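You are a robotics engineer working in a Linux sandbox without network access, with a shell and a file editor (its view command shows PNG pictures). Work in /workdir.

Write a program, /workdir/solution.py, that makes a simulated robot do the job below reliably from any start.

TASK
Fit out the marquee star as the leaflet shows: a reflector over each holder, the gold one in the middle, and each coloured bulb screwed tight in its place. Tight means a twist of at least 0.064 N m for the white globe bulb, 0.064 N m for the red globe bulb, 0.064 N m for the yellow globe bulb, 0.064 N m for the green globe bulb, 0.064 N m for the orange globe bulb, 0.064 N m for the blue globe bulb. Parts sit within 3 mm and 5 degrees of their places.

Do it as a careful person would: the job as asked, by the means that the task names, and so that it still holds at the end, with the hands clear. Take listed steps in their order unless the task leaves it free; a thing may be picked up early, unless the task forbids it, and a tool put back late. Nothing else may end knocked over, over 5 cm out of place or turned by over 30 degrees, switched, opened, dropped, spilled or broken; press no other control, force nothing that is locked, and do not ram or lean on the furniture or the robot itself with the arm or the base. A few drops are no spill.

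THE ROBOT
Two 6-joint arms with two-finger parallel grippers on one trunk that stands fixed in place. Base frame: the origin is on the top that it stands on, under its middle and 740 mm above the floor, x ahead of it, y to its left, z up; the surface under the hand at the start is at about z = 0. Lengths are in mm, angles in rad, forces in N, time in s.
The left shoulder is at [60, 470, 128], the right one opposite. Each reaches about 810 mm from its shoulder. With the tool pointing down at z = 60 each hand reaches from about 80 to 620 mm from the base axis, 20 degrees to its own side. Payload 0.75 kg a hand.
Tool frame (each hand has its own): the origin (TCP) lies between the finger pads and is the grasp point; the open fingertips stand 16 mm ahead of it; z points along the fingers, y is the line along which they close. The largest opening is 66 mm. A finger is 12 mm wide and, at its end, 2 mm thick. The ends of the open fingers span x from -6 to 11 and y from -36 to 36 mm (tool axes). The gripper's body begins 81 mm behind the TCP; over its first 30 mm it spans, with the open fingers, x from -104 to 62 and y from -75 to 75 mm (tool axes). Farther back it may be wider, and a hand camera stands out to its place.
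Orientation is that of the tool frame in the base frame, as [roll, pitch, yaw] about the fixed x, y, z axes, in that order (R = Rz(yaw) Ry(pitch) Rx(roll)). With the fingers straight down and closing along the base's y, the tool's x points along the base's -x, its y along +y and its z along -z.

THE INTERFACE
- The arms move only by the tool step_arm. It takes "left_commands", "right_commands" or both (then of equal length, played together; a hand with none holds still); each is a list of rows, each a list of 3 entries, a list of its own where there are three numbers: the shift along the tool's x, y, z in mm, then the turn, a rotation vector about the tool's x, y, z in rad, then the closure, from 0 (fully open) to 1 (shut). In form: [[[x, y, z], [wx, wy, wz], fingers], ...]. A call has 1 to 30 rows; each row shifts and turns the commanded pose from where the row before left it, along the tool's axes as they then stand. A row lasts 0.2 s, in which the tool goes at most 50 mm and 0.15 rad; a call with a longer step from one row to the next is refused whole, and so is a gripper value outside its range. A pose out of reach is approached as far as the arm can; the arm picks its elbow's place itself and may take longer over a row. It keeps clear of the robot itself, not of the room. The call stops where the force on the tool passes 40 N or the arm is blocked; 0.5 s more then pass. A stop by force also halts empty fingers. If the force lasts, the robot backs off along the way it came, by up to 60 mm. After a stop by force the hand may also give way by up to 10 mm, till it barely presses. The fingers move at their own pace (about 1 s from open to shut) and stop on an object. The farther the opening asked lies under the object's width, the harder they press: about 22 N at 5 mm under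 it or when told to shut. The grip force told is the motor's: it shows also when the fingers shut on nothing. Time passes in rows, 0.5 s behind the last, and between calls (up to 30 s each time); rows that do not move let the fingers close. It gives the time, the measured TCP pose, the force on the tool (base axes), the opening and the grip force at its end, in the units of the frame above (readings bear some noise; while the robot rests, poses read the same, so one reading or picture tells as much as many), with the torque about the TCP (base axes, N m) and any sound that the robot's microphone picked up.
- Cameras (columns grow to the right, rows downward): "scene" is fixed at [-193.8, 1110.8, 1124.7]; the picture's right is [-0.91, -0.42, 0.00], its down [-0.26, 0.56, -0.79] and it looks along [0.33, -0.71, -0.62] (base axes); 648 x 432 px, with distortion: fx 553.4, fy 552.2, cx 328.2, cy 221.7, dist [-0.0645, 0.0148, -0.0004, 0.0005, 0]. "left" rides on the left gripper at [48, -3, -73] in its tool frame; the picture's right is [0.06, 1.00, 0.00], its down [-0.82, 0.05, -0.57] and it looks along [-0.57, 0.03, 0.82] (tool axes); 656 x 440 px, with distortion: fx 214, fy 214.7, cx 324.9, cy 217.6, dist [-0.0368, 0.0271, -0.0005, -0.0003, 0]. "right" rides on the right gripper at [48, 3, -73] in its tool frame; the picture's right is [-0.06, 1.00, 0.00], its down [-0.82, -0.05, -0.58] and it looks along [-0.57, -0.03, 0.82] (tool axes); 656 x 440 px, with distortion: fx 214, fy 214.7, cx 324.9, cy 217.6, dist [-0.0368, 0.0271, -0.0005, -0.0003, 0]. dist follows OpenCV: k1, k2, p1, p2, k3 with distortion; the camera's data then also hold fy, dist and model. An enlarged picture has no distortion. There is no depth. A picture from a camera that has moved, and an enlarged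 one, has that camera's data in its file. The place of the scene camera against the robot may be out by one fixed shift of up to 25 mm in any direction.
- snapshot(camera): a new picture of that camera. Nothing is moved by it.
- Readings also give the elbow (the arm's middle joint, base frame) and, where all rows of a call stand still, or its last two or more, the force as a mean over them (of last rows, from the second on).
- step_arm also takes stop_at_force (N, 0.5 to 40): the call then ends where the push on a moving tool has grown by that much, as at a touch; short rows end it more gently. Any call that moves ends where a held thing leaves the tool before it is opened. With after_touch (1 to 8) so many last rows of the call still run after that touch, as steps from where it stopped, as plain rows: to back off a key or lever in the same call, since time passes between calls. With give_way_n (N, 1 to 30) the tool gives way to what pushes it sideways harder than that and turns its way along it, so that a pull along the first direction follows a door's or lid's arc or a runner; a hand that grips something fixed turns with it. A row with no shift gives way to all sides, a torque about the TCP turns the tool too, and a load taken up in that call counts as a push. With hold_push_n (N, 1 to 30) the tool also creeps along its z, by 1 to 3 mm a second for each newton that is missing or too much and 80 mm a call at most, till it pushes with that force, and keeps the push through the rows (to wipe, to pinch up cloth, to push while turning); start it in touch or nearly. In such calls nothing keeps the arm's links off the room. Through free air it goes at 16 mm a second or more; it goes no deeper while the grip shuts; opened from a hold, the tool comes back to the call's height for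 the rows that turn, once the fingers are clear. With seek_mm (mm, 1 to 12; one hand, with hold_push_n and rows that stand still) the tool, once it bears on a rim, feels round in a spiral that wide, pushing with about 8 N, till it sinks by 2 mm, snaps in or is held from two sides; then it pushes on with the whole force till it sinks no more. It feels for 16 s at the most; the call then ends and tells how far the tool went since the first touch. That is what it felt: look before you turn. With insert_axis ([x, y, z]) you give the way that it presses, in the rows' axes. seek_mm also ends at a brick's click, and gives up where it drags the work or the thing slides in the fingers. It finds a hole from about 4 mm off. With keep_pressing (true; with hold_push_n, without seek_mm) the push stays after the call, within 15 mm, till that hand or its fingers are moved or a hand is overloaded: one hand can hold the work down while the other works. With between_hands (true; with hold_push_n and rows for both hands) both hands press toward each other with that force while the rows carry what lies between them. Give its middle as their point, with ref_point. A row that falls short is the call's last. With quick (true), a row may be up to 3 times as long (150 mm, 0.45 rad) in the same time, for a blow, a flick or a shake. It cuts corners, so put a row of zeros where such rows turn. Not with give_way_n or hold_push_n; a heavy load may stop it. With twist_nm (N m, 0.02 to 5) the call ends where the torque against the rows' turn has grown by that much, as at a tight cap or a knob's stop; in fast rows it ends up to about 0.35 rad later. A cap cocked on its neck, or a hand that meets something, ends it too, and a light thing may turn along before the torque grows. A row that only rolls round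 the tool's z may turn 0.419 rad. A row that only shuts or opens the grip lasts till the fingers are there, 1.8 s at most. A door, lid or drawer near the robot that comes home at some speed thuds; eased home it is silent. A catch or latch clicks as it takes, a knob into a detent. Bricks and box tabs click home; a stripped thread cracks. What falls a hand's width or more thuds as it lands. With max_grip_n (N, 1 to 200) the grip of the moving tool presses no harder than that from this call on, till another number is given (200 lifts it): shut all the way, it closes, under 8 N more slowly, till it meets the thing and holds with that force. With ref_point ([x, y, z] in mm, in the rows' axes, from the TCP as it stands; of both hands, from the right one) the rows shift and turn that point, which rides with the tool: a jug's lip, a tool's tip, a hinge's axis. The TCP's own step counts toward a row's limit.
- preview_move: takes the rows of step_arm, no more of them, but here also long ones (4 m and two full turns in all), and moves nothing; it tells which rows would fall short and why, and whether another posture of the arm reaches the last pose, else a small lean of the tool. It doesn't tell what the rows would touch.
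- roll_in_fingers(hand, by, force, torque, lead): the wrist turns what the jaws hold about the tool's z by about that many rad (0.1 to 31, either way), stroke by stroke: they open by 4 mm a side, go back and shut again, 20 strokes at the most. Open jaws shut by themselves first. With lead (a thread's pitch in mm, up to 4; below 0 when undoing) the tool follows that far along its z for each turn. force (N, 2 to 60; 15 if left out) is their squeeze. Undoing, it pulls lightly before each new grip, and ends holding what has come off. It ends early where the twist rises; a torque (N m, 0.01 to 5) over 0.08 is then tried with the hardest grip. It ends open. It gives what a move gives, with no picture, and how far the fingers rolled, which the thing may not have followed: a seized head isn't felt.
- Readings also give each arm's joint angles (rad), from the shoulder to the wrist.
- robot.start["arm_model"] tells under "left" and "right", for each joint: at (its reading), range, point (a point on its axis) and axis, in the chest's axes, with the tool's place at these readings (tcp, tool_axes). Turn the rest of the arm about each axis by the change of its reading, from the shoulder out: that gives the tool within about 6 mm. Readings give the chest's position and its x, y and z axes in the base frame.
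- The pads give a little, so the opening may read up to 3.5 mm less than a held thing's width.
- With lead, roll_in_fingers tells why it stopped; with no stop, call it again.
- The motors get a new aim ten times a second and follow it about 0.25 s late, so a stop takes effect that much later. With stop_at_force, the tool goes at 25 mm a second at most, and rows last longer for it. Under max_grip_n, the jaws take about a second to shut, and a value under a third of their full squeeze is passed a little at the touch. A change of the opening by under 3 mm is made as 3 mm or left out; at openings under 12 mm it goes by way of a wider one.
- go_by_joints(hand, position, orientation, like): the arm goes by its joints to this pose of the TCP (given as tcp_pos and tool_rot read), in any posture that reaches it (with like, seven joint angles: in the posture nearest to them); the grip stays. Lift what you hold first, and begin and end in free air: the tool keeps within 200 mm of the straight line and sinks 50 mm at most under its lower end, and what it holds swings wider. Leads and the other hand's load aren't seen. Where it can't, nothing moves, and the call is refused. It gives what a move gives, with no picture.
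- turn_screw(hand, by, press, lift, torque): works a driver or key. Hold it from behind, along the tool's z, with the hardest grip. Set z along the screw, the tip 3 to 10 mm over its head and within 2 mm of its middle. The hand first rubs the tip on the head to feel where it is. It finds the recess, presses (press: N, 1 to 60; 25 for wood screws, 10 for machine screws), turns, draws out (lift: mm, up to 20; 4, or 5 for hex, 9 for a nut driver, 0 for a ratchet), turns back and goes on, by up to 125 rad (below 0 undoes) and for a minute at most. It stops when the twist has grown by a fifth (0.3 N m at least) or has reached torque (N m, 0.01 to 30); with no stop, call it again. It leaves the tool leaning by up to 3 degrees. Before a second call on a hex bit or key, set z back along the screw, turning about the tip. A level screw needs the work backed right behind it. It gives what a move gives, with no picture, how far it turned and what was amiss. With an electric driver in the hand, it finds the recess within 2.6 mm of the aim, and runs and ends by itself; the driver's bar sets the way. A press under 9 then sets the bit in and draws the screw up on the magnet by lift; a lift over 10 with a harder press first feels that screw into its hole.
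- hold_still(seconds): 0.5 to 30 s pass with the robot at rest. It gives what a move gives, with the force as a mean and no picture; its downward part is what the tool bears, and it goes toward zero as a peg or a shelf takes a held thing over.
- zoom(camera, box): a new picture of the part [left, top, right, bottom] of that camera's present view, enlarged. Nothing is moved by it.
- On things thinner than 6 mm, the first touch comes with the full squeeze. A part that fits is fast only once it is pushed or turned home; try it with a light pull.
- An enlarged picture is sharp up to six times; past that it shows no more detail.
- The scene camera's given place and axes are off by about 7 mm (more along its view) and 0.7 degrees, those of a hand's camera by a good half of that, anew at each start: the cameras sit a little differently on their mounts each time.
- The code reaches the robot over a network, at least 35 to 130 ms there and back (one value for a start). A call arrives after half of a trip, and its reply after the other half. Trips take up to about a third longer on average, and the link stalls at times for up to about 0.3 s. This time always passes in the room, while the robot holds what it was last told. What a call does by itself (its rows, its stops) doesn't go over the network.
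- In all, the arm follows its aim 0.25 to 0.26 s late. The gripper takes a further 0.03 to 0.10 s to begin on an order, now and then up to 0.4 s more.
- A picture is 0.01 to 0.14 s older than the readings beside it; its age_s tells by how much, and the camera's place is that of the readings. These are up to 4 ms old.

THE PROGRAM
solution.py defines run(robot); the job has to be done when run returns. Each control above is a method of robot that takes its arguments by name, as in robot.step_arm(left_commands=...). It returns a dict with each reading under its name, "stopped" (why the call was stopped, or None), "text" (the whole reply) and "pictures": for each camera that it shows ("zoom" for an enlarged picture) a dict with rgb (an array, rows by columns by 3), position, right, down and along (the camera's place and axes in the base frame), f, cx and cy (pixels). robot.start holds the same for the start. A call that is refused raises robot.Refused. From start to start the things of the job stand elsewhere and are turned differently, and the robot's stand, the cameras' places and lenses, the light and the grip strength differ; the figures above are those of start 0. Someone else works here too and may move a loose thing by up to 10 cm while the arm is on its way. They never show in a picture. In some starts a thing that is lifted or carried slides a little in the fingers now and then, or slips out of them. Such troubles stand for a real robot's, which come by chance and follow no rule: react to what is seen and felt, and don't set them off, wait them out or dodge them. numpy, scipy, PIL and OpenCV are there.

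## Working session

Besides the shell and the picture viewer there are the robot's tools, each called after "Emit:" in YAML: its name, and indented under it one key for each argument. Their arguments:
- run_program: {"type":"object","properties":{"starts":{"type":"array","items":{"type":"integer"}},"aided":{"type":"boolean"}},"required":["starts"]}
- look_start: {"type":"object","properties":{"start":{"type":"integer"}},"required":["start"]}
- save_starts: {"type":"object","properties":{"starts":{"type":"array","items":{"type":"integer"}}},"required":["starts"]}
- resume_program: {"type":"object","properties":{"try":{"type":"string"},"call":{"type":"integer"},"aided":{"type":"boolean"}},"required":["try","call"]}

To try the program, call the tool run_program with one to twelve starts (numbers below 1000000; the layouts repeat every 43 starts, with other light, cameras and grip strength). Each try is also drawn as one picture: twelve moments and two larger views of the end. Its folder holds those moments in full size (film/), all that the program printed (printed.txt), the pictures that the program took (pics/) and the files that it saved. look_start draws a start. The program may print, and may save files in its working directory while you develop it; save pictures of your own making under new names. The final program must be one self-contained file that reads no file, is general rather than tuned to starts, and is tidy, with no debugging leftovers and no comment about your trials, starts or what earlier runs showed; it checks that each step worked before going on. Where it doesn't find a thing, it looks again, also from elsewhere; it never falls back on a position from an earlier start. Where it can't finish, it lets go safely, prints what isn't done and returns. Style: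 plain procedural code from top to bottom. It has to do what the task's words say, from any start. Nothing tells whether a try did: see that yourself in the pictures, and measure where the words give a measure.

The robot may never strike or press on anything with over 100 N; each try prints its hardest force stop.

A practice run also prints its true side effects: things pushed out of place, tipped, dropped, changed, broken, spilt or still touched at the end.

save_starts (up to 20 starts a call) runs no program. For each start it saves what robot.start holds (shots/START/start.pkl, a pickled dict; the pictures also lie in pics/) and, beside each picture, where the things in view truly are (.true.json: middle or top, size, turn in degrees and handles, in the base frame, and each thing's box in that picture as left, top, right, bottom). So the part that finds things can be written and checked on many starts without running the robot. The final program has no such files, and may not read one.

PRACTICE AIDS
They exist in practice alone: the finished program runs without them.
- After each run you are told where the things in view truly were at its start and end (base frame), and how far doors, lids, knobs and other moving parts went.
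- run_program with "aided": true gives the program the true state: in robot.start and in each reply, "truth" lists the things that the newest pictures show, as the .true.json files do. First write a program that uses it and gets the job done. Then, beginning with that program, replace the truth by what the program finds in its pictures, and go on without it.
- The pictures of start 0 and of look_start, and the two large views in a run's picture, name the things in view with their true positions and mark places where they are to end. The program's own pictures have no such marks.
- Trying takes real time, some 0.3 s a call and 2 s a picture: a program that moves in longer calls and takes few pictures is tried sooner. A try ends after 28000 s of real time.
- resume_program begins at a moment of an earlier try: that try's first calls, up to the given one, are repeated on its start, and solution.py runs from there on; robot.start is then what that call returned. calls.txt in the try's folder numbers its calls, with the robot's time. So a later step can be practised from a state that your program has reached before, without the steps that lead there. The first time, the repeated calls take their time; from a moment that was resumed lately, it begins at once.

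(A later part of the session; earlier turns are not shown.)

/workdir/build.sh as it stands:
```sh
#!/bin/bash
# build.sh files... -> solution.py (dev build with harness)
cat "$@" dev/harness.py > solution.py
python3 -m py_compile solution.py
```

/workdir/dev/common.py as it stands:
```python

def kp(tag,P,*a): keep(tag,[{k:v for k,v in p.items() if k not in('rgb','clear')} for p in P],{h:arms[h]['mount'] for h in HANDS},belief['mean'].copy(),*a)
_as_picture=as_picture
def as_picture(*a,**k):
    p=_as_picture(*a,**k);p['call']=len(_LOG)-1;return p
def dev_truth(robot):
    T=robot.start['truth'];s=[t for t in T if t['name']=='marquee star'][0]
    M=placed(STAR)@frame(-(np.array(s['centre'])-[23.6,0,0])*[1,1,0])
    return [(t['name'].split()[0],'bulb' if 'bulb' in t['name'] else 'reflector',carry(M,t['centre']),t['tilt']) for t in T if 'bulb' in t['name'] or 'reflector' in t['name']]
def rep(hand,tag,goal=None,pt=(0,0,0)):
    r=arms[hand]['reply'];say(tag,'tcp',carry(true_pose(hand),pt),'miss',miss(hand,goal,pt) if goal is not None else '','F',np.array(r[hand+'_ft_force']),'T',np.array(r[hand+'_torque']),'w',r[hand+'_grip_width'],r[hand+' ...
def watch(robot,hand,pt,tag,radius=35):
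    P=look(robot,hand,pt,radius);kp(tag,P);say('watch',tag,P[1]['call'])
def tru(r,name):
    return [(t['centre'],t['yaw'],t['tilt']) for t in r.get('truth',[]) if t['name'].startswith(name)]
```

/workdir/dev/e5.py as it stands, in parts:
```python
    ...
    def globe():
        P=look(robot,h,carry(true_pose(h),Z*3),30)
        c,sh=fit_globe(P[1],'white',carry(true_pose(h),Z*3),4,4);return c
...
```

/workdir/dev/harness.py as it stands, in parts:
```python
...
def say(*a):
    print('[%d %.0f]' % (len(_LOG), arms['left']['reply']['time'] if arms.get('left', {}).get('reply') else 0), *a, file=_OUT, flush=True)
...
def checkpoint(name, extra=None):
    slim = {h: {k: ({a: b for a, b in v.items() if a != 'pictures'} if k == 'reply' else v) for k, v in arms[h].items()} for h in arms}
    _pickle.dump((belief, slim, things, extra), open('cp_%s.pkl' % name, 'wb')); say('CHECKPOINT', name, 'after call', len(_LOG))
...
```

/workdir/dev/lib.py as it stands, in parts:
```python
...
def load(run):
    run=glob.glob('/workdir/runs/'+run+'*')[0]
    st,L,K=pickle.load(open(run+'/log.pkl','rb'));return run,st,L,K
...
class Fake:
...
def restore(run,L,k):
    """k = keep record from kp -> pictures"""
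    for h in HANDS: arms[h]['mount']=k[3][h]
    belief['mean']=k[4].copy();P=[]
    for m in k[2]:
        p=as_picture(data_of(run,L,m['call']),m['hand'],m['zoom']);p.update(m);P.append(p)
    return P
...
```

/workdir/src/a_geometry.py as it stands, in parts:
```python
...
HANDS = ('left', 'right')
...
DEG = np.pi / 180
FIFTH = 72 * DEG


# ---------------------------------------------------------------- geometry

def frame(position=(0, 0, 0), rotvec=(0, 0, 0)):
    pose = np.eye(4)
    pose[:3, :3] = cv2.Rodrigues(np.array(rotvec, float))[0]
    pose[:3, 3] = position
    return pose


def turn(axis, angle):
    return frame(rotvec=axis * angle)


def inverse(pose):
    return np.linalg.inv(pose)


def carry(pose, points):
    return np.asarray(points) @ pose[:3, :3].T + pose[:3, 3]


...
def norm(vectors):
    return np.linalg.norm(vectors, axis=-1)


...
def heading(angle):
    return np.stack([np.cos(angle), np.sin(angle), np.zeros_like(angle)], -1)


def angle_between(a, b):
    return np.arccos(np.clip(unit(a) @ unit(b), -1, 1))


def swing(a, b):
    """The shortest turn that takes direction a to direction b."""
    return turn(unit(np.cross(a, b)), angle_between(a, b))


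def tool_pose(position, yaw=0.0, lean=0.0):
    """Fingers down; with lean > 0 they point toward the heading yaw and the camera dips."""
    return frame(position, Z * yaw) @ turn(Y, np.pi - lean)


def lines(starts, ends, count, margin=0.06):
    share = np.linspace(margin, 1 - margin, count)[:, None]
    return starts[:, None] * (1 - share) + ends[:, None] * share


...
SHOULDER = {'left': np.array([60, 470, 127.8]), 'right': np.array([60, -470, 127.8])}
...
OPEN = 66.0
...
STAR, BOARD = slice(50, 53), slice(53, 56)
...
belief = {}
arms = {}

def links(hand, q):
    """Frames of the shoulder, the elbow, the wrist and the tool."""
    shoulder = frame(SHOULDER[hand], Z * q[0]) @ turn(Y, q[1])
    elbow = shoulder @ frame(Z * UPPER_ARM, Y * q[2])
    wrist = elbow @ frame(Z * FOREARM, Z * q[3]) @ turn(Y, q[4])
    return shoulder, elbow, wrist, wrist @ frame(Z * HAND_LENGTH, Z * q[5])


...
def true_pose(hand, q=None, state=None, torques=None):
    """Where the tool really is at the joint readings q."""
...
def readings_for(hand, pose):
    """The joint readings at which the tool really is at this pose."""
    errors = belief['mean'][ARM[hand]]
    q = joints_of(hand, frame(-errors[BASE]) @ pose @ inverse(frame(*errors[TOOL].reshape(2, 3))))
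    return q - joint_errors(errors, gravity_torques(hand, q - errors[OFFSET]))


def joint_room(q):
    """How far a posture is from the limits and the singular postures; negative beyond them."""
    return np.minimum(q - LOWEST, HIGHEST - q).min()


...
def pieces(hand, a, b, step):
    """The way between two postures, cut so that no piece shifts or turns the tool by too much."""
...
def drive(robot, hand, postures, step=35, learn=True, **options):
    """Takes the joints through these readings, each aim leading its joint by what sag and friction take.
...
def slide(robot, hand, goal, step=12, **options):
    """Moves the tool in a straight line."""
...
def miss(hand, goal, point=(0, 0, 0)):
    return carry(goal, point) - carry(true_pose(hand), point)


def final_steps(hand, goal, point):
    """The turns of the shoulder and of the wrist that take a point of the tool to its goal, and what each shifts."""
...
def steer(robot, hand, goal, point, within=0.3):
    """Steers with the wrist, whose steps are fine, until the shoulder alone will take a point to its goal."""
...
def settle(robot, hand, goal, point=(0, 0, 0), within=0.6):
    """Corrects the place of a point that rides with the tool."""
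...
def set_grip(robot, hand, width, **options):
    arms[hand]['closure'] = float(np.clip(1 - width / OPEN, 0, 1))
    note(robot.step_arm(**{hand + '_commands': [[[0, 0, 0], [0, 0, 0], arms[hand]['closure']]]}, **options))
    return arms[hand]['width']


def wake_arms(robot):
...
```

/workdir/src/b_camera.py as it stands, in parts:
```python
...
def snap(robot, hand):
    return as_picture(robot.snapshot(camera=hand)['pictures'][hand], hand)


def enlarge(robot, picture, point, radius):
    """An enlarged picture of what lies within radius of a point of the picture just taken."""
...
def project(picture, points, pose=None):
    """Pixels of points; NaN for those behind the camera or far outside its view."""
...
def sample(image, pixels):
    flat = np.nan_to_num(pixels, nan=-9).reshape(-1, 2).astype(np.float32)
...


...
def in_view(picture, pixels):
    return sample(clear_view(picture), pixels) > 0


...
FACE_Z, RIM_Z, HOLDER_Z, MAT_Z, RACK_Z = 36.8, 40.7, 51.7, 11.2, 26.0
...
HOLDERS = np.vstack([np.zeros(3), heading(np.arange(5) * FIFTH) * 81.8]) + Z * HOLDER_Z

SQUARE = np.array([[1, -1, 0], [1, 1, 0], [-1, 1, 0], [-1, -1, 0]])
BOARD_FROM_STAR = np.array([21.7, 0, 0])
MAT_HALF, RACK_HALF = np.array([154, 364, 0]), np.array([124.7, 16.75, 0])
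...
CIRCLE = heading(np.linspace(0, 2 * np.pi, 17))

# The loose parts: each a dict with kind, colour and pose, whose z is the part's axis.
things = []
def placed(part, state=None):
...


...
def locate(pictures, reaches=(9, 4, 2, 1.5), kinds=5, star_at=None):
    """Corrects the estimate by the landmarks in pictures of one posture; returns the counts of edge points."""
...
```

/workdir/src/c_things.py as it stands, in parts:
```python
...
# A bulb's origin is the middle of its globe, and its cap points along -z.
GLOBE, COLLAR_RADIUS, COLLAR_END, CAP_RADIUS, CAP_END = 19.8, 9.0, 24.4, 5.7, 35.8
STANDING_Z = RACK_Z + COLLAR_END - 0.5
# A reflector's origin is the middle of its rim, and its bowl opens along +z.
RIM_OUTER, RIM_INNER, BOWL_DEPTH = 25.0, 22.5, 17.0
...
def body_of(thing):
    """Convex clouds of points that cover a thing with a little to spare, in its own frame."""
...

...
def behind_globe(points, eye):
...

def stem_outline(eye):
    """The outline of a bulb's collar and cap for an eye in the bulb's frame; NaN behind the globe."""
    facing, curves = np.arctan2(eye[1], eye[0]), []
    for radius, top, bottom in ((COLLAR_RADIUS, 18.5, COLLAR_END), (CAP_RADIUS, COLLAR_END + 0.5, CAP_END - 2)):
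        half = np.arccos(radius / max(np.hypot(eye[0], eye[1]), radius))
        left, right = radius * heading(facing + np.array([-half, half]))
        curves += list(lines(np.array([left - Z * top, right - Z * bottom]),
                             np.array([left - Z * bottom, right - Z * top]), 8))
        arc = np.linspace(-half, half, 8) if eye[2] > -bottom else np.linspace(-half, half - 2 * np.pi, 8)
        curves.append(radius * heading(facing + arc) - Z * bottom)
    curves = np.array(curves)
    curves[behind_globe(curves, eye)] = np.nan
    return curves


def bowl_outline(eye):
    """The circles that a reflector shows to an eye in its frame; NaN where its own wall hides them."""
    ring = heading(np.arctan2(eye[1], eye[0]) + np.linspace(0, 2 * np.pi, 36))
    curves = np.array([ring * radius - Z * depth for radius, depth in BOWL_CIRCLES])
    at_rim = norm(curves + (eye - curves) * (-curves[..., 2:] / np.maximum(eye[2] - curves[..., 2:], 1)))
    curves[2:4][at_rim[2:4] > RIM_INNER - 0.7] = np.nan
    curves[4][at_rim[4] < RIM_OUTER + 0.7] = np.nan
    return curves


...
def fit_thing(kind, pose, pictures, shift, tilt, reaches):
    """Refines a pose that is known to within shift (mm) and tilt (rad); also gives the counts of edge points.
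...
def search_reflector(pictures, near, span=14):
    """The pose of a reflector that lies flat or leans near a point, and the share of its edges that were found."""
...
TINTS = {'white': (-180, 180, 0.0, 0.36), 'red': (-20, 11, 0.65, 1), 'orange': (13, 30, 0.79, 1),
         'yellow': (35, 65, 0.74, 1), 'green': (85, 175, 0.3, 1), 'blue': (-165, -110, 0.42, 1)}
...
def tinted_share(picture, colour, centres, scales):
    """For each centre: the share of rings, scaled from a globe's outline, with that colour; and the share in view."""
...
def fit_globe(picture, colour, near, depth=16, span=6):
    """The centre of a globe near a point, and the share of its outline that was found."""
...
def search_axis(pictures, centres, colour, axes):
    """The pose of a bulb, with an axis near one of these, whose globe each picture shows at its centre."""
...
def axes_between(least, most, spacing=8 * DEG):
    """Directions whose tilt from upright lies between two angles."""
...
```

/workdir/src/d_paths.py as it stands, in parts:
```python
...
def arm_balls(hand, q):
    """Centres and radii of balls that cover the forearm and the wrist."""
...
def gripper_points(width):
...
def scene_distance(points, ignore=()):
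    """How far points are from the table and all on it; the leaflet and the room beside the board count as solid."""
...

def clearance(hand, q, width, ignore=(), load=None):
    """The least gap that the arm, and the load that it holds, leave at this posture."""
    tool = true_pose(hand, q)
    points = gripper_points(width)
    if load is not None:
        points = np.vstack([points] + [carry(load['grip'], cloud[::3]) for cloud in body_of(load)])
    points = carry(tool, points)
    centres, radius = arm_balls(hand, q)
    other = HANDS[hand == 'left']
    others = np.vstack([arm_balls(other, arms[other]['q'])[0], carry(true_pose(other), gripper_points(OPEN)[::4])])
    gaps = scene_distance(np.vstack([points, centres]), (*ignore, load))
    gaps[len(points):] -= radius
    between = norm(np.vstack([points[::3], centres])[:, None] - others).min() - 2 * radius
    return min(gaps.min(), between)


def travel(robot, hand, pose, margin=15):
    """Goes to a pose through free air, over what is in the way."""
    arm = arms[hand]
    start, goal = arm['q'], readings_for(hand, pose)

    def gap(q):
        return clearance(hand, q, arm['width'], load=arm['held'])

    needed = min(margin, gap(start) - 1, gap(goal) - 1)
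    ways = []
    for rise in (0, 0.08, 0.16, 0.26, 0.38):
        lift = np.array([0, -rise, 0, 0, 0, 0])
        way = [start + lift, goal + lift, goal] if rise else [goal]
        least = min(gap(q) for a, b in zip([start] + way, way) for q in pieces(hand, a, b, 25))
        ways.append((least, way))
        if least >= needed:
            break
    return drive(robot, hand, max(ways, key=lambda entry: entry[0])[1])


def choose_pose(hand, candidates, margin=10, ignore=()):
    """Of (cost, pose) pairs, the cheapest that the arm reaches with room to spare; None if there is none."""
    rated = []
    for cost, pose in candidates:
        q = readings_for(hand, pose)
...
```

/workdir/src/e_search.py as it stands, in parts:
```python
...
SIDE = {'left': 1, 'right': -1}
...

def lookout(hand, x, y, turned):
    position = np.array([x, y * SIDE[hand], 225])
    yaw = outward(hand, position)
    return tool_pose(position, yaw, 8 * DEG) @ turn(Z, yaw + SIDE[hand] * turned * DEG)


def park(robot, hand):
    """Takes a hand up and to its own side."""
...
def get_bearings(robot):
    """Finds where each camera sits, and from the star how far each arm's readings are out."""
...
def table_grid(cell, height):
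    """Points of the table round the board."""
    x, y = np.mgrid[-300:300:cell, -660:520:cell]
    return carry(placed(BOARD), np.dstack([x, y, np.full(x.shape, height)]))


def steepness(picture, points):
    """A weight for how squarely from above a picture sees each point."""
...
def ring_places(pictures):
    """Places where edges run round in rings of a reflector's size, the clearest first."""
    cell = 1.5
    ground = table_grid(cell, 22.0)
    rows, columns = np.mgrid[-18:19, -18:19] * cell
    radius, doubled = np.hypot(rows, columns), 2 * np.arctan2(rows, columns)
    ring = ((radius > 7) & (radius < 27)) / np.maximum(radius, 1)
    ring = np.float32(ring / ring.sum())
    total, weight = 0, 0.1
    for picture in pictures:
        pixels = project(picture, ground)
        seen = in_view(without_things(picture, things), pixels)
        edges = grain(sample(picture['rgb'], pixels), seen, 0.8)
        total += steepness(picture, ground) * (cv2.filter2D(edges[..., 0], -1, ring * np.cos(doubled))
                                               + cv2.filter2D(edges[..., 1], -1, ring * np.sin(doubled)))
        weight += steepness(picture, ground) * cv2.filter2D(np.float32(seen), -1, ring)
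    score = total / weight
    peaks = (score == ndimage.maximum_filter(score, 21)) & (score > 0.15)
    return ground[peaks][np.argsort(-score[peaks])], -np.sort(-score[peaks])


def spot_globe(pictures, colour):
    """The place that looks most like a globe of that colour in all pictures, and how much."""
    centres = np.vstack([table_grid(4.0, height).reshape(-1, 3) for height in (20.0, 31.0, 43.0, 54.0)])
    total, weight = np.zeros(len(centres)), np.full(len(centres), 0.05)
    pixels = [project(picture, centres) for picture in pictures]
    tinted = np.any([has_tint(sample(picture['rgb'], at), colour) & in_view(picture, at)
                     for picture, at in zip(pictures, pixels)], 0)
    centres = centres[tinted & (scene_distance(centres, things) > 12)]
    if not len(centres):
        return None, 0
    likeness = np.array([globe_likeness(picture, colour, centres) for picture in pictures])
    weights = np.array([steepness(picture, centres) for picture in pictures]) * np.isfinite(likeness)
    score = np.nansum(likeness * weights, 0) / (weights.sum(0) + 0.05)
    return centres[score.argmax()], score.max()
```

View /workdir/pics/m.png

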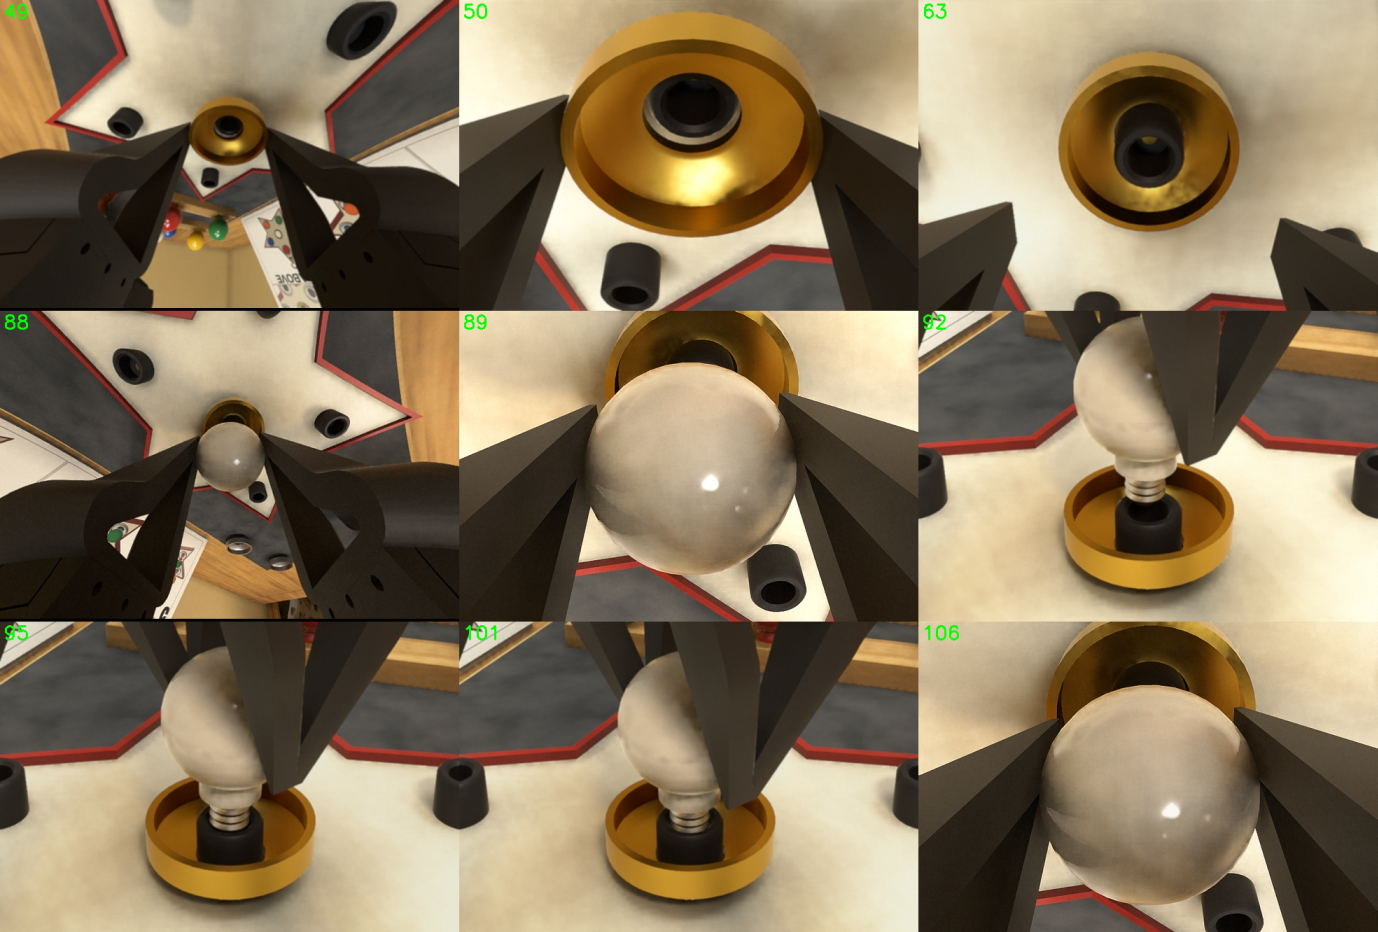

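```bash
cd /workdir && python3 - <<'E'
import re
s=open('src/e_search.py').read()
s=s.replace("    total, weight = np.zeros(len(centres)), np.full(len(centres), 0.05)\n","")
s+='''

def best_views(pictures, point, count):
    """The pictures that show a place best."""
    return sorted(pictures, key=lambda p: -steepness(p, point) * in_view(p, project(p, point + CIRCLE * 25)).mean() ** 3
                  / norm(p['pose'][:3, 3] - point))[:count]


def goldenness(pictures, pose):
    """How little blue a reflector shows, against its red."""
    points = carry(pose, np.vstack([CIRCLE * 23.7, CIRCLE * 20 - Z * 8.5, CIRCLE * 16 - Z * 10.5]))
    colours = []
    for picture in pictures:
        pixels = project(picture, points)
        colours += list(sample(picture['rgb'], pixels)[in_view(picture, pixels)])
    red, _, blue = np.transpose(colours) + 3
    return 1 - np.percentile(blue / red, 70)
'''
open('src/e_search.py','w').write(s)
E
cat > t22.py <<'E'
exec(open('dev/lib.py').read())
import time
for rn in sorted(glob.glob('runs/016*')):
    run,st,L,K=load(rn[5:]);wake_arms(Fake(st));things[:]=[]
    P=restore(run,L,K[0])+restore(run,L,K[1]);T=K[1][5];t0=time.time()
    pl,sc=ring_places(P);o=[]
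    for p,s in zip(pl[:10],sc):
        V=best_views(P,p,2)
        pose,sh=search_reflector(V,p,10);t=min(T,key=lambda t:norm(t[2]-p));d=norm(t[2]-carry(pose,-Z*8.5))
        o.append('%s%.2f/%.2f/%d/%d:%d/g%.2f'%(t[0][:2] if d<30 else '--',s,sh,d,t[3],angle_between(pose[:3,2],Z)/DEG,goldenness(V,pose)))
        if t[1]=='reflector' and d<20: things.append({'kind':'reflector','pose':pose})
    print(rn[14:],*o,'%.1fs'%(time.time()-t0))
    o=[];t0=time.time()
    for col in TINTS:
        c,s=spot_globe(P,col);t=[t for t in T if t[0]==col];o.append('%s %.2f/%d'%(col[0],s,norm(c-t[0][2]) if t else -1))
    print('    ',*o,'%.1fs'%(time.time()-t0))
t0=time.time()
for i in range(200): q=readings_for('left',tool_pose([300,100,50],0,.1))
print((time.time()-t0)/200);t0=time.time()
for i in range(50): clearance('left',q,60)
print((time.time()-t0)/50)
E
python3 t22.py
```

```text
0 si0.55/0.75/1/0:1/g0.04 wh0.41/0.36/9/90:26/g0.12 si0.39/0.66/1/0:1/g0.10 si0.37/0.68/1/0:1/g0.10 si0.36/0.73/1/0:2/g0.09 --0.33/0.37/215/90:42/g0.45 --0.33/0.28/214/90:44/g0.52 --0.31/0.35/254/90:34/g0.46 --0.31/0.34/263/90:32/g0.46 --0.30/0.39/232/90:25/g0.47 3.6s
     w 0.84/6 r 0.71/12 o 0.83/5 y 0.87/8 g 0.85/12 b 0.68/2 3.6s
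11 si0.60/0.49/2/0:2/g0.02 go0.58/0.55/1/0:1/g0.47 si0.57/0.61/2/0:2/g0.03 wh0.39/0.34/15/90:5/g0.25 ye0.38/0.33/10/129:40/g0.71 si0.38/0.57/2/0:1/g0.05 si0.35/0.56/1/0:1/g0.08 si0.31/0.53/1/0:1/g0.12 --0.30/0.30/267/90:39/g0.50 --0.29/0.24/277/90:34/g0.50 3.6s
     w 0.87/11 r 0.76/12 o 0.77/12 y 0.85/9 g 0.84/4 b 0.72/12 3.3s
14 si0.58/0.79/1/0:0/g0.01 bl0.42/0.32/14/90:45/g-0.46 si0.40/0.77/1/0:1/g0.05 si0.36/0.82/2/0:1/g0.08 go0.35/0.69/2/27:27/g0.75 ye0.35/0.30/15/90:30/g0.73 si0.34/0.70/2/0:1/g0.07 --0.31/0.29/268/90:4/g0.45 --0.30/0.27/242/90:25/g0.46 --0.28/0.31/202/90:33/g0.44 3.7s
     w 0.97/12 r 0.72/7 o 0.74/8 y 0.89/5 g 0.82/4 b 0.68/9 3.4s
20 go0.56/0.53/0/0:1/g0.44 si0.38/0.62/0/0:1/g0.10 bl0.37/0.32/13/90:33/g-0.24 si0.36/0.61/1/0:2/g0.11 wh0.34/0.39/12/90:27/g0.29 si0.33/0.56/0/0:2/g0.13 --0.33/0.33/218/90:36/g0.49 si0.31/0.71/2/29:27/g0.35 --0.31/0.25/241/90:27/g0.48 ye0.30/0.32/16/90:39/g0.71 3.8s
     w 0.78/10 r 0.76/7 o 0.78/8 y 0.88/5 g 0.69/14 b 0.68/9 3.5s
26 si0.56/0.59/1/0:1/g0.01 go0.55/0.69/0/0:0/g0.49 wh0.37/0.31/8/90:25/g0.25 si0.35/0.70/1/0:1/g0.10 si0.35/0.57/2/0:7/g0.11 si0.35/0.71/1/0:1/g0.12 bl0.34/0.26/8/90:35/g-0.51 --0.29/0.22/211/90:41/g0.48 ye0.29/0.24/14/90:34/g0.76 --0.28/0.28/168/90:6/g0.48 3.9s
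     w 0.84/4 r 0.42/8 o 0.76/12 y 0.88/7 g 0.81/3 b 0.49/8 3.4s
29 si0.54/0.76/1/0:1/g0.05 si0.45/0.76/0/24:23/g0.23 si0.37/0.73/1/0:1/g0.13 si0.36/0.74/0/0:1/g0.12 or0.36/0.29/5/64:5/g0.66 go0.34/0.75/0/0:1/g0.66 si0.34/0.72/0/0:1/g0.13 wh0.30/0.37/8/90:30/g0.23 --0.29/0.35/289/90:38/g0.48 --0.29/0.39/252/90:34/g0.52 3.9s
     w 0.81/0 r 0.75/12 o 0.91/6 y 0.88/12 g 0.89/12 b 0.70/12 3.5s
5 si0.58/0.63/1/0:1/g-0.00 si0.55/0.63/1/0:1/g-0.00 go0.55/0.67/1/0:1/g0.50 bl0.37/0.34/10/90:36/g-0.67 si0.36/0.69/2/0:1/g0.03 si0.35/0.68/1/0:1/g0.06 wh0.32/0.37/13/90:6/g0.22 --0.31/0.32/252/90:28/g0.49 --0.31/0.35/32/90:47/g0.51 --0.29/0.29/215/90:41/g0.48 4.0s
     w 0.84/4 r 0.66/7 o 0.79/3 y 0.84/9 g 0.80/12 b 0.66/14 3.6s
6 si0.57/0.61/1/0:0/g0.06 go0.56/0.54/1/0:1/g0.44 bl0.39/0.33/19/90:27/g-0.44 si0.38/0.63/1/0:1/g0.10 si0.37/0.60/0/0:1/g0.11 wh0.37/0.36/8/90:24/g0.17 si0.34/0.66/1/0:1/g0.10 --0.34/0.39/252/90:24/g0.50 --0.34/0.29/250/90:25/g0.59 --0.33/0.35/259/90:28/g0.49 3.9s
     w 0.85/1 r 0.67/12 o 0.55/8 y 0.90/8 g 0.74/3 b 0.76/12 3.4s
7 si0.59/0.51/0/0:2/g0.03 si0.56/0.59/2/0:2/g0.04 bl0.39/0.29/18/90:23/g-1.15 go0.38/0.70/1/26:25/g0.77 si0.36/0.60/0/0:1/g0.08 si0.35/0.66/1/0:2/g0.10 --0.30/0.34/73/0:30/g0.72 --0.27/0.31/276/90:48/g0.48 si0.24/0.62/1/29:28/g0.29 --0.23/0.31/50/0:40/g0.47 3.9s
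     w 0.92/12 r 0.69/12 o 0.79/8 y 0.84/-1 g 0.83/12 b 0.76/10 3.4s
9 si0.57/0.81/2/0:1/g0.02 go0.56/0.81/1/0:1/g0.33 si0.37/0.80/2/0:0/g0.09 wh0.34/0.27/24/90:2/g0.36 si0.31/0.76/2/0:1/g0.15 si0.30/0.78/2/27:26/g0.29 ye0.30/0.31/15/90:41/g0.70 --0.29/0.31/191/90:36/g0.46 --0.28/0.30/253/90:31/g0.49 --0.27/0.27/254/90:26/g0.49 3.6s
     w 0.88/14 r 0.73/7 o 0.72/7 y 0.88/8 g 0.88/12 b 0.68/12 3.3s
0.0002597558498382568
0.001418318748474121
```

```bash
cd /workdir && cat > t23.py <<'E'
exec(open('dev/lib.py').read())
def pct(pictures, pose):
    points = carry(pose, np.vstack([CIRCLE * 23.7, CIRCLE * 20 - Z * 8.5, CIRCLE * 16 - Z * 10.5]))
    colours = []
    for picture in pictures:
        pixels = project(picture, points)
        colours += list(sample(picture['rgb'], pixels)[in_view(picture, pixels)])
    red, _, blue = np.transpose(colours) + 3
    return np.percentile(blue / red, [10,30,50])
G=[];S=[]
for rn in sorted(glob.glob('runs/016*')):
    run,st,L,K=load(rn[5:]);wake_arms(Fake(st));things[:]=[]
    P=restore(run,L,K[0])+restore(run,L,K[1]);T=K[1][5]
    pl,sc=ring_places(P)
    print(rn[14:],[(int(p[0]),int(p[1])) for p in pl[:16] if min(norm(t[2]-p) for t in T)>30])
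    for t in T:
        if t[1]=='reflector':
            V=best_views(P,t[2],2);pose,sh=search_reflector(V,t[2],10)
            (G if t[0]=='gold' else S).append(np.r_[pct(V,pose),t[3],sh,np.argmin(norm(pl-t[2]))])
print(np.array(G));S=np.array(S);print(S[np.argsort(S[:,1])][:14])
E
python3 t23.py
```

```text
0 [(363, -664), (334, -662), (556, -665), (588, -665), (436, -664), (501, -665), (232, -662)]
11 [(518, -670), (546, -670), (458, -668), (305, -667), (216, -666), (491, -670), (144, -664), (176, -665)]
14 [(195, -667), (219, -667), (298, -668), (330, -668), (520, -669), (466, -669), (337, -265), (411, -669)]
20 [(471, -666), (516, -666), (189, -664), (214, -664), (348, -665), (598, -667), (307, -665)]
26 [(198, -663), (230, -664), (560, -660), (387, -663), (267, 401), (162, -662), (321, -257)]
29 [(389, -666), (332, -666), (449, -666), (416, -666), (268, -665), (542, -665), (578, -665), (372, -238)]
5 [(574, -659), (462, -659), (436, -660), (513, -658), (247, -660), (490, -658), (283, -660)]
6 [(462, -670), (394, -669), (492, -670), (306, -668), (270, -666), (189, -664), (159, -664)]
7 [(506, -315), (164, -662), (320, -260), (292, -227), (259, 401), (309, -659), (378, -226), (269, -660), (422, -252)]
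9 [(185, -662), (515, -662), (489, -662), (459, -660), (318, -260), (336, -660), (345, -258), (401, -662)]
[[ 0.12  0.16  0.19 34.    0.72 13.  ]
 [ 0.21  0.34  0.41  0.    0.56  1.  ]
 [ 0.1   0.16  0.2  27.    0.69  4.  ]
 [ 0.2   0.34  0.44  0.    0.53  0.  ]
 [ 0.17  0.3   0.44  0.    0.69  1.  ]
 [ 0.17  0.21  0.27  0.    0.77  5.  ]
 [ 0.19  0.32  0.46  0.    0.67  2.  ]
 [ 0.2   0.3   0.44  0.    0.54  1.  ]
 [ 0.1   0.13  0.16 26.    0.7   3.  ]
 [ 0.2   0.34  0.52  0.    0.81  1.  ]]
[[ 0.48  0.54  0.59 34.    0.65 10.  ]
 [ 0.51  0.56  0.6  29.    0.71  7.  ]
 [ 0.49  0.57  0.61 30.    0.59 11.  ]
 [ 0.53  0.57  0.63 27.    0.79  5.  ]
 [ 0.52  0.57  0.61 43.    0.75 14.  ]
 [ 0.5   0.57  0.61 31.    0.75 10.  ]
 [ 0.54  0.58  0.63 34.    0.75 13.  ]
 [ 0.5   0.59  0.64 29.    0.69 16.  ]
 [ 0.49  0.59  0.65 29.    0.62  8.  ]
 [ 0.5   0.6   0.66 27.    0.71 10.  ]
 [ 0.54  0.61  0.67 24.    0.77  1.  ]
 [ 0.72  0.78  0.85  0.    0.75  0.  ]
 [ 0.69  0.79  0.82  0.    0.76  4.  ]
 [ 0.75  0.79  0.83  0.    0.72  6.  ]]
```

```bash
cd /workdir && python3 - <<'E'
s=open('src/e_search.py').read()
s=s[:s.index("def goldenness")]
s=s.replace("x, y = np.mgrid[-300:300:cell, -660:520:cell]","x, y = np.mgrid[-300:300:cell, -600:520:cell]")
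s=s.replace('''the clearest first."""''','''the clearest first."""''').replace("    return ground[peaks][np.argsort(-score[peaks])], -np.sort(-score[peaks])","    return ground[peaks][np.argsort(-score[peaks])]")
s+='''def metal_of(pictures, pose):
    """A gold reflector shows far less blue, against its red, than a silver one that mirrors the wood."""
    points = carry(pose, np.vstack([CIRCLE * 23.7, CIRCLE * 20 - Z * 8.5, CIRCLE * 16 - Z * 10.5]))
    colours = []
    for picture in pictures:
        pixels = project(picture, points)
        colours += list(sample(picture['rgb'], pixels)[in_view(picture, pixels)])
    red, _, blue = np.transpose(colours) + 3
    return 'gold' if np.percentile(blue / red, 10) < 0.34 else 'silver'


def parts(kind, colour=None):
    return [thing for thing in things if thing['kind'] == kind and colour in (None, thing['colour'])]


def forget(thing):
    things[:] = [other for other in things if other is not thing]


def take_stock(pictures):
    """Adds the parts that the pictures show and that are not yet known."""
    for place in ring_places(pictures)[:24]:
        if len(parts('reflector')) == len(HOLDERS):
            break
        views = best_views(pictures, place, 2)
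        pose, share = search_reflector(views, place, 10)
        if share > 0.45 and all(norm(thing['pose'][:3, 3] - pose[:3, 3]) > 25 for thing in things):
            things.append({'kind': 'reflector', 'colour': metal_of(views, pose), 'pose': pose, 'seat': None})
    for colour in COLOURS:
        if not parts('bulb', colour):
            centre, likeness = spot_globe(pictures, colour)
            if likeness > 0.35:
                things.append({'kind': 'bulb', 'colour': colour, 'pose': frame(centre), 'seat': None})


def survey(robot, stations):
    """Looks straight down on these places of the board, each hand on its side, and takes stock."""
    pictures = []
    for hand in HANDS:
        places = [carry(placed(BOARD), [x, y, 20]) for x, y in stations if (y > 0) == (hand == 'left')]
        for place in places:
            pose = viewpoint(hand, place, 170, -SIDE[hand] * np.pi / 2)
            if pose is not None:
                travel(robot, hand, pose)
                pictures += look(robot, hand)
        if places:
            park(robot, hand)
    take_stock(pictures)
'''
s=s.replace('''

def lookout(''','''# Places of the board from above which all the parts show, and further ones for a part that has gone astray.
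STATIONS = [(-175, 360), (0, 360), (175, 360), (-150, -300), (0, -300), (150, -300), (150, -510), (0, -510), (-150, -510)]
MORE_STATIONS = [(-190, 240), (-60, 240), (100, 260), (60, 110), (-80, 110), (-190, 60), (-190, -100), (-60, -90),
                 (70, -100), (90, -200), (-90, -200), (-200, -260), (-80, -410), (80, -410), (210, -400)]


def lookout(''',1)
open('src/e_search.py','w').write(s)

s=open('src/d_paths.py').read()
s=s[:s.index("def clearance")]+'''def clearance(hand, q, width, ignore=(), load=None):
    """The least gap that the arm, and the load that it holds, leave at this posture; the fingertips need less."""
    tool = true_pose(hand, q)
    points = gripper_points(width)
    credit = np.interp(points[:, 2], [-35, 2, 16], [0, 4, 7])
    if load is not None:
        points = np.vstack([points] + [carry(load['grip'], cloud[::3]) for cloud in body_of(load)])
    points = carry(tool, points)
    centres, radius = arm_balls(hand, q)
    other = other_hand(hand)
    others = np.vstack([arm_balls(other, arms[other]['q'])[0], carry(true_pose(other), gripper_points(OPEN)[::4])])
    gaps = scene_distance(np.vstack([points, centres]), (*ignore, load))
    gaps[:len(credit)] += credit
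    gaps[len(points):] -= radius
    between = norm(np.vstack([points[::3], centres])[:, None] - others).min() - 2 * radius
    return min(gaps.min(), between)


def travel(robot, hand, pose, margin=15):
    """Goes to a pose through free air, over what is in the way."""
    arm = arms[hand]
    start, goal = arm['q'], readings_for(hand, pose)

    def gap(q):
        return clearance(hand, q, arm['width'], load=arm['held'])

    needed = min(margin, gap(start) - 1, gap(goal) - 1)
    ways = []
    for rise in (0, 0.08, 0.16, 0.26, 0.38):
        lift = np.array([0, -rise, 0, 0, 0, 0])
        way = [start + lift, goal + lift, goal] if rise else [goal]
        least = min(gap(q) for a, b in zip([start] + way, way) for q in pieces(hand, a, b, 25))
        ways.append((least, way))
        if least >= needed:
            break
    stopped = drive(robot, hand, max(ways, key=lambda entry: entry[0])[1])
    require(not stopped, stopped)


def choose_pose(hand, candidates, width, ignore=(), wanted=14, least=7):
    """Of (cost, pose) pairs, the cheapest that the arm reaches with room to spare; the pose is None if there is none."""
    rated = []
    for cost, pose in candidates:
        q = readings_for(hand, pose)
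        room = joint_room(q)
        if room > 0:
            rated.append((cost + 3 * max(0.3 - room, 0) + 0.03 * np.abs(q - arms[hand]['q']).sum(), q, pose))
    best = (np.inf, None)
    for cost, q, pose in sorted(rated, key=lambda entry: entry[0]):
        if cost >= best[0]:
            break
        gap = clearance(hand, q, width, ignore)
        cost += 0.15 * max(wanted - gap, 0)
        if gap > least and cost < best[0]:
            best = (cost, pose)
    return best


def outward(hand, point):
    return np.arctan2(*(point - SHOULDER[hand])[1::-1])


def viewpoint(hand, point, distance, facing=None, dip=0.0):
    """A pose from which the camera, facing that way and dipped by so much, sees a point ahead of the fingers."""
    out = outward(hand, point)
    facing = out if facing is None else facing
    return choose_pose(hand, [
        (abs(lean) * 2 + abs(roll) + extra / 40,
         tool_pose(point, out, lean) @ frame(rotvec=Z * (out - facing + roll)) @ turn(Y, -dip) @ frame(-Z * (distance + extra)))
        for lean in np.array([0, 10, -10, 20, 30, 45]) * DEG for roll in (0, 0.6, -0.6, 1.2, -1.2)
        for extra in (0, 30, 60)], OPEN, wanted=20, least=14)[1]


def look(robot, hand, point=None, radius=45):
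    """Takes a picture, and an enlarged one of a point; corrects the estimate by them."""
    pictures = [snap(robot, hand)]
    held = arms[hand]['held']
    if held is not None:
        held['pose'] = true_pose(hand) @ held['grip']
    counts = locate(pictures)
    say('look', hand, pictures[0].get('call'), counts.ravel())  # DEV
    for thing in things:
        if thing['seat'] is not None:
            thing['pose'] = placed(STAR) @ thing['seat']
    if held is not None:
        held['pose'] = true_pose(hand) @ held['grip']
    if point is not None:
        pictures.append(enlarge(robot, pictures[0], point, radius))
    return pictures
'''
open('src/d_paths.py','w').write(s)

s=open('src/a_geometry.py').read()
s=s.replace('''FIFTH = 72 * DEG

''','''FIFTH = 72 * DEG


def require(condition, trouble):
    if not condition:
        raise RuntimeError(trouble)

''')
s=s.replace('''def links(hand, q):''','''def other_hand(hand):
    return HANDS[hand == 'left']


def links(hand, q):''')
open('src/a_geometry.py','w').write(s)

s=open('src/b_camera.py').read()
s=s.replace('''
SQUARE = ''','''COLOURS = ('white', 'red', 'yellow', 'green', 'orange', 'blue')

SQUARE = ''')
s=s.replace("# The loose parts: each a dict with kind, colour and pose, whose z is the part's axis.","# The parts: each a dict with kind, colour, pose (its z is the part's axis) and seat, its pose on the star or None.")
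open('src/b_camera.py','w').write(s)

s=open('src/c_things.py').read()
a=s.index("def stem_outline");b=s.index("def bowl_outline")
s=s[:a]+'''def stem_outline(eye):
    """The outline of a bulb's collar and cap for an eye in the bulb's frame; NaN behind the globe."""
    facing, curves = np.arctan2(eye[1], eye[0]), []
    for radius, top, bottom, end_radius, end in STEM:
        half = np.arccos(radius / max(np.hypot(eye[0], eye[1]), radius))
        left, right = radius * heading(facing + np.array([-half, half]))
        curves += list(lines(np.array([left - Z * top, right - Z * bottom]),
                             np.array([left - Z * bottom, right - Z * top]), 8))
        arc = np.linspace(-1.2, 1.2, 8) if eye[2] > -end else np.pi + np.linspace(1.2, -1.2, 8)
        curves.append(end_radius * heading(facing + arc) - Z * end)
    curves = np.array(curves)
    curves[behind_globe(curves, eye)] = np.nan
    return curves


'''+s[b:]
s=s.replace("GLOBE, COLLAR_RADIUS, COLLAR_END, CAP_RADIUS, CAP_END = 19.8, 9.0, 24.4, 5.7, 35.8\nSTANDING_Z = RACK_Z + COLLAR_END - 0.5",
"""GLOBE, COLLAR_END, CAP_END = 19.8, 24.4, 35.8
# The collar and the cap: radius, the depths between which it holds, and radius and depth of the end.
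STEM = [(9.0, 18.5, COLLAR_END, 9.0, COLLAR_END), (5.7, 25.0, 33.0, 3.8, CAP_END)]""")
open('src/c_things.py','w').write(s)
E
cat > src/f_handling.py <<'E'


# ---------------------------------------------------------------- picking up and setting down

# Per kind of part: the opening to take it with, the grip force, and the opening that it then shows.
OPENING = {'reflector': OPEN, 'bulb': 58.0}
GRIP_FORCE = {'reflector': 10, 'bulb': 8}
HELD_WIDTH = {'reflector': 49.5, 'bulb': 38.1}
# Heights of the origins over a holder's top: of a seated reflector, and of a bulb set in and screwed home.
REFLECTOR_SEATED, BULB_SET_IN, BULB_HOME = 2.1, 32.8, 25.0


def holder_pose(holder, height=0.0):
    return placed(STAR) @ frame(HOLDERS[holder] + Z * height)


def tilt_of(pose):
    return angle_between(pose[:3, 2], Z)


def raised(pose, height):
    return frame(Z * height) @ pose


def holding(hand, grip, pose, width, ignore):
    """The cost and pose of the tool that best holds a part, with this grip, at a pose; the part may spin."""
    tools = [pose @ turn(Z, spin) @ inverse(grip) for spin in np.arange(0, 360, 12) * DEG]
    leans = [np.pi - tilt_of(tool) for tool in tools]
    return choose_pose(hand, [(lean, tool) for lean, tool in zip(leans, tools) if lean < 50 * DEG], width, ignore)


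def plan_grasp(thing, grips, target=None):
    """The hand and the tool pose to take a part with, by one of the (cost, grip) pairs, so that it can go to a target."""
    width, best = OPENING[thing['kind']], (np.inf, None, None)
    for hand in HANDS:
        for cost, grip in grips:
            if cost >= best[0]:
                continue
            more, tool = holding(hand, grip, thing['pose'], width, [thing])
            if tool is not None and target is not None:
                more += holding(hand, grip, target, width, [thing])[0]
            if cost + more < best[0]:
                best = (cost + more, hand, tool)
    return best[1:]


def use(robot, hand):
    """Gets the other hand out of the way."""
    other = other_hand(hand)
    if SIDE[other] * true_pose(other)[1, 3] < 250 or true_pose(other)[2, 3] < 180:
        park(robot, other)


def move_on(robot, hand, goal):
    stopped = slide(robot, hand, goal)
    require(not stopped, stopped)


def measure_held(robot, hand):
    """Finds how the part lies in the fingers."""
    arm = arms[hand]
    thing = arm['held']
    require(abs(arm['width'] - HELD_WIDTH[thing['kind']]) < 2.5, 'the part has slipped out')
    middle = carry(true_pose(hand) @ thing['grip'], -Z * 8)
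    picture = look(robot, hand, middle, 32)[1]
    pose = refit(picture, thing)
    require(pose is not None, 'the part does not show in the fingers')
    thing.update(pose=pose, grip=inverse(true_pose(hand)) @ pose)
    kp('held', [picture], thing['kind'], thing['colour'], pose); say('grip', thing['grip'][:3, 3], thing['grip'][:3, 2] / DEG, 'tilt %.1f' % (tilt_of(pose) / DEG))  # DEV


def refit(picture, thing):
    """The pose of a part that is at or near its believed one in an enlarged picture; None if it is not there."""
    if thing['kind'] == 'reflector':
        fits = [fit_thing('reflector', thing['pose'], [picture], 2, 0.06, (4, 2.5, 1.5, 1, 1)),
                fit_thing('reflector', thing['pose'], [picture], 4, 0.2, (10, 6, 4, 2.5, 1.5, 1, 1))]
        pose, counts = max(fits, key=lambda fit: fit[1][0, 0])
        say('refit', picture['call'], counts.ravel())  # DEV
        return pose if counts[0, 0] > 0.55 * max(counts[0, 1], 60) else None
    centre, share = fit_globe(picture, thing['colour'], thing['pose'][:3, 3], 8, 6)
    if share < 0.5 or tinted_share(picture, thing['colour'], centre[None], (0.35, 0.8))[0] < 0.4:
        return None
    axes = [thing['pose'][:3, :3] @ axis for axis in axes_between(0, 30 * DEG, 6 * DEG)]
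    pose, counts = search_axis([picture], [centre], thing['colour'], axes)
    say('refit', picture['call'], counts.ravel(), '%.2f' % share)  # DEV
    return pose if counts[1, 0] >= 14 else frame(centre - thing['pose'][:3, 3]) @ thing['pose']


def pick_up(robot, hand, thing, tool):
    """Takes a part with the tool at this pose, after a last look from just above, and lifts it."""
    kind, arm = thing['kind'], arms[hand]
    use(robot, hand)
    if abs(arm['width'] - OPENING[kind]) > 2:
        set_grip(robot, hand, OPENING[kind])
    travel(robot, hand, raised(tool, 42))
    picture = look(robot, hand, thing['pose'][:3, 3], 40)[1]
    pose = refit(picture, thing)
    kp('hover', [picture], kind, thing['colour'], pose)  # DEV
    require(pose is not None, 'the part is no longer where it was')
    shift = pose[:3, 3] - thing['pose'][:3, 3]
    say('hover shift', shift)  # DEV
    tool, thing['pose'] = frame(shift) @ tool, frame(shift) @ thing['pose']
    point = carry(inverse(tool), thing['pose'][:3, 3])
    move_on(robot, hand, tool)
    settle(robot, hand, tool, point, 0.8)
    rep(hand, 'at part', tool, point)  # DEV
    width = set_grip(robot, hand, 0, max_grip_n=GRIP_FORCE[kind])
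    require(abs(width - HELD_WIDTH[kind]) < 2.5, 'the fingers did not close on the part')
    thing.update(seat=None, grip=inverse(true_pose(hand)) @ thing['pose'])
    thing['grip'][1, 3] = 0
    arm['held'] = thing
    move_on(robot, hand, raised(true_pose(hand), 25))
    measure_held(robot, hand)


def let_go(robot, hand):
    """Opens the fingers and lifts them clear."""
    arm = arms[hand]
    thing, arm['held'] = arm['held'], None
    thing['pose'] = true_pose(hand) @ thing['grip']
    set_grip(robot, hand, HELD_WIDTH[thing['kind']] + 10)
    move_on(robot, hand, raised(true_pose(hand), 40))


def tool_over(hand, holder, height):
    """The tool pose nearest to the present one that holds the part upright at this height over a holder."""
    grip = arms[hand]['held']['grip']
    pose = true_pose(hand) @ grip
    upright = swing(pose[:3, 2], Z) @ pose
    upright[:3, 3] = holder_pose(holder, height)[:3, 3]
    return upright @ inverse(grip)


def line_up(robot, hand, holder, depth):
    """Brings the held part's lower end, which lies depth under its origin, just over a holder's mouth."""
    thing = arms[hand]['held']
    for _ in range(8):
        goal, end = tool_over(hand, holder, depth), carry(thing['grip'], -Z * depth)
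        error, aside = miss(hand, goal, end), norm(final_steps(hand, goal, end)[2])
        say('line up', error, 'aside %.2f' % aside)  # DEV
        if tilt_of(thing['pose']) > 2.5 * DEG or aside > 4 or not -9 < error[2] < -1.5:
            move_on(robot, hand, raised(goal, 5.5))
        elif aside > 0.45:
            steer(robot, hand, goal, end)
        else:
            return
        measure_held(robot, hand)
    raise RuntimeError('the part could not be lined up with its holder')


def carry_to(robot, hand, holder, depth):
    """Carries the held part to a little above a holder."""
    thing = arms[hand]['held']
    tool = holding(hand, thing['grip'], holder_pose(holder, seat_height(thing)), OPENING[thing['kind']], [thing])[1]
    if tool is None:
        return False
    travel(robot, hand, raised(tool, depth - seat_height(thing) + 20))
    measure_held(robot, hand)
    return True


def seat_height(thing):
    return REFLECTOR_SEATED if thing['kind'] == 'reflector' else BULB_SET_IN


def offset_from(holder, pose):
    """Where a pose's origin is against a holder's top."""
    return pose[:3, 3] - holder_pose(holder)[:3, 3]


# ---------------------------------------------------------------- the reflectors

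# The fingers take a reflector by its outer wall, 6 mm under its rim, leaning against its axis by one of these angles.
REFLECTOR_GRIPS = [(abs(lean - 10) / 60, inverse(tool_pose(-Z * 6, 0, lean * DEG) @ frame([-3.5, 0, -12])))
                   for lean in (10, 0, 20, -10, 28, 35, -20, 42)]


def nearest_hand(point):
    return min(HANDS, key=lambda hand: norm(point - SHOULDER[hand]))


def examine_reflector(robot, thing):
    """Looks at a reflector from close by; forgets it if it is not there."""
    place = thing['pose'][:3, 3]
    hand = nearest_hand(place)
    use(robot, hand)
    pose = viewpoint(hand, place, 75)
    require(pose is not None, 'a reflector is out of sight')
    travel(robot, hand, pose)
    picture = look(robot, hand, place, 45)[1]
    pose = refit(picture, thing)
    if pose is None:
        forget(thing)
    require(pose is not None, 'a reflector is no longer where it was')
    thing['pose'] = pose


def put_on(robot, hand, holder):
    """Lowers the held reflector over a holder; tells whether it went all the way down."""
    thing = arms[hand]['held']
    line_up(robot, hand, holder, BOWL_DEPTH)
    end = carry(thing['grip'], -Z * BOWL_DEPTH)
    entry, goal = tool_over(hand, holder, BOWL_DEPTH - 3), tool_over(hand, holder, REFLECTOR_SEATED - 1.5)
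    q = arms[hand]['q']
    drive(robot, hand, [q + final_steps(hand, entry, end)[0], q + sum(final_steps(hand, goal, end)[:2])], learn=False)
    measure_held(robot, hand)
    offset = offset_from(holder, thing['pose'])
    rep(hand, 'put on', goal, end); say('offset', offset)  # DEV
    return offset[2] < REFLECTOR_SEATED + 6 and norm(offset[:2]) < 3.5


def fit_reflector(robot, holder):
    colour = 'silver' if holder else 'gold'
    loose = [thing for thing in parts('reflector', colour) if thing['seat'] is None]
    require(loose, 'no loose %s reflector is known' % colour)
    thing = min(loose, key=lambda thing: norm(offset_from(holder, thing['pose'])))
    hand, tool = plan_grasp(thing, REFLECTOR_GRIPS, holder_pose(holder, REFLECTOR_SEATED))
    require(hand, 'a reflector is out of reach')
    pick_up(robot, hand, thing, tool)
    require(carry_to(robot, hand, holder, BOWL_DEPTH), 'the holder is out of reach')
    for _ in range(3):
        if put_on(robot, hand, holder):
            break
        move_on(robot, hand, raised(true_pose(hand), 15))
        measure_held(robot, hand)
    else:
        raise RuntimeError('the reflector did not go over its holder')
    let_go(robot, hand)
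    thing['pose'] = holder_pose(holder, REFLECTOR_SEATED)
    pose = refit(look(robot, hand, thing['pose'][:3, 3], 35)[1], thing)
    require(pose is not None, 'the reflector does not show on its holder')
    offset = offset_from(holder, pose)
    say('seated', holder, offset, tilt_of(pose) / DEG)  # DEV
    thing['pose'] = pose
    require(norm(offset[:2]) < 2.5 and offset[2] < REFLECTOR_SEATED + 3.5 and tilt_of(pose) < 5 * DEG,
            'the reflector is not seated')
    thing['seat'] = frame(HOLDERS[holder] + Z * REFLECTOR_SEATED)
E
cat > dev/e7.py <<'E'

def run(robot):
    wake_arms(robot);get_bearings(robot);say('world',belief['mean'][50:])
    survey(robot,STATIONS)
    for t in things: say(t['kind'],t['colour'],t['pose'][:3,3],'%.0f'%(tilt_of(t['pose'])/DEG))
    checkpoint('surveyed')
    for holder in range(6):
        say('=== reflector',holder);fit_reflector(robot,holder)
    park(robot,'left');checkpoint('reflectors')
    for h in HANDS:
        use(robot,h);travel(robot,h,viewpoint(h,holder_pose(0)[:3,3],120));look(robot,h)
    park(robot,'right')
E
./build.sh src/*.py dev/common.py dev/e7.py && echo ok
```

```text
ok
```

```bash
cd /workdir && sed -i "s/if k not in('rgb','clear')}/if k in('hand','q','width','zoom','f','centre','dist','pose','call')}/" dev/common.py && ./build.sh src/*.py dev/common.py dev/e7.py
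```

```text
(no output)
```

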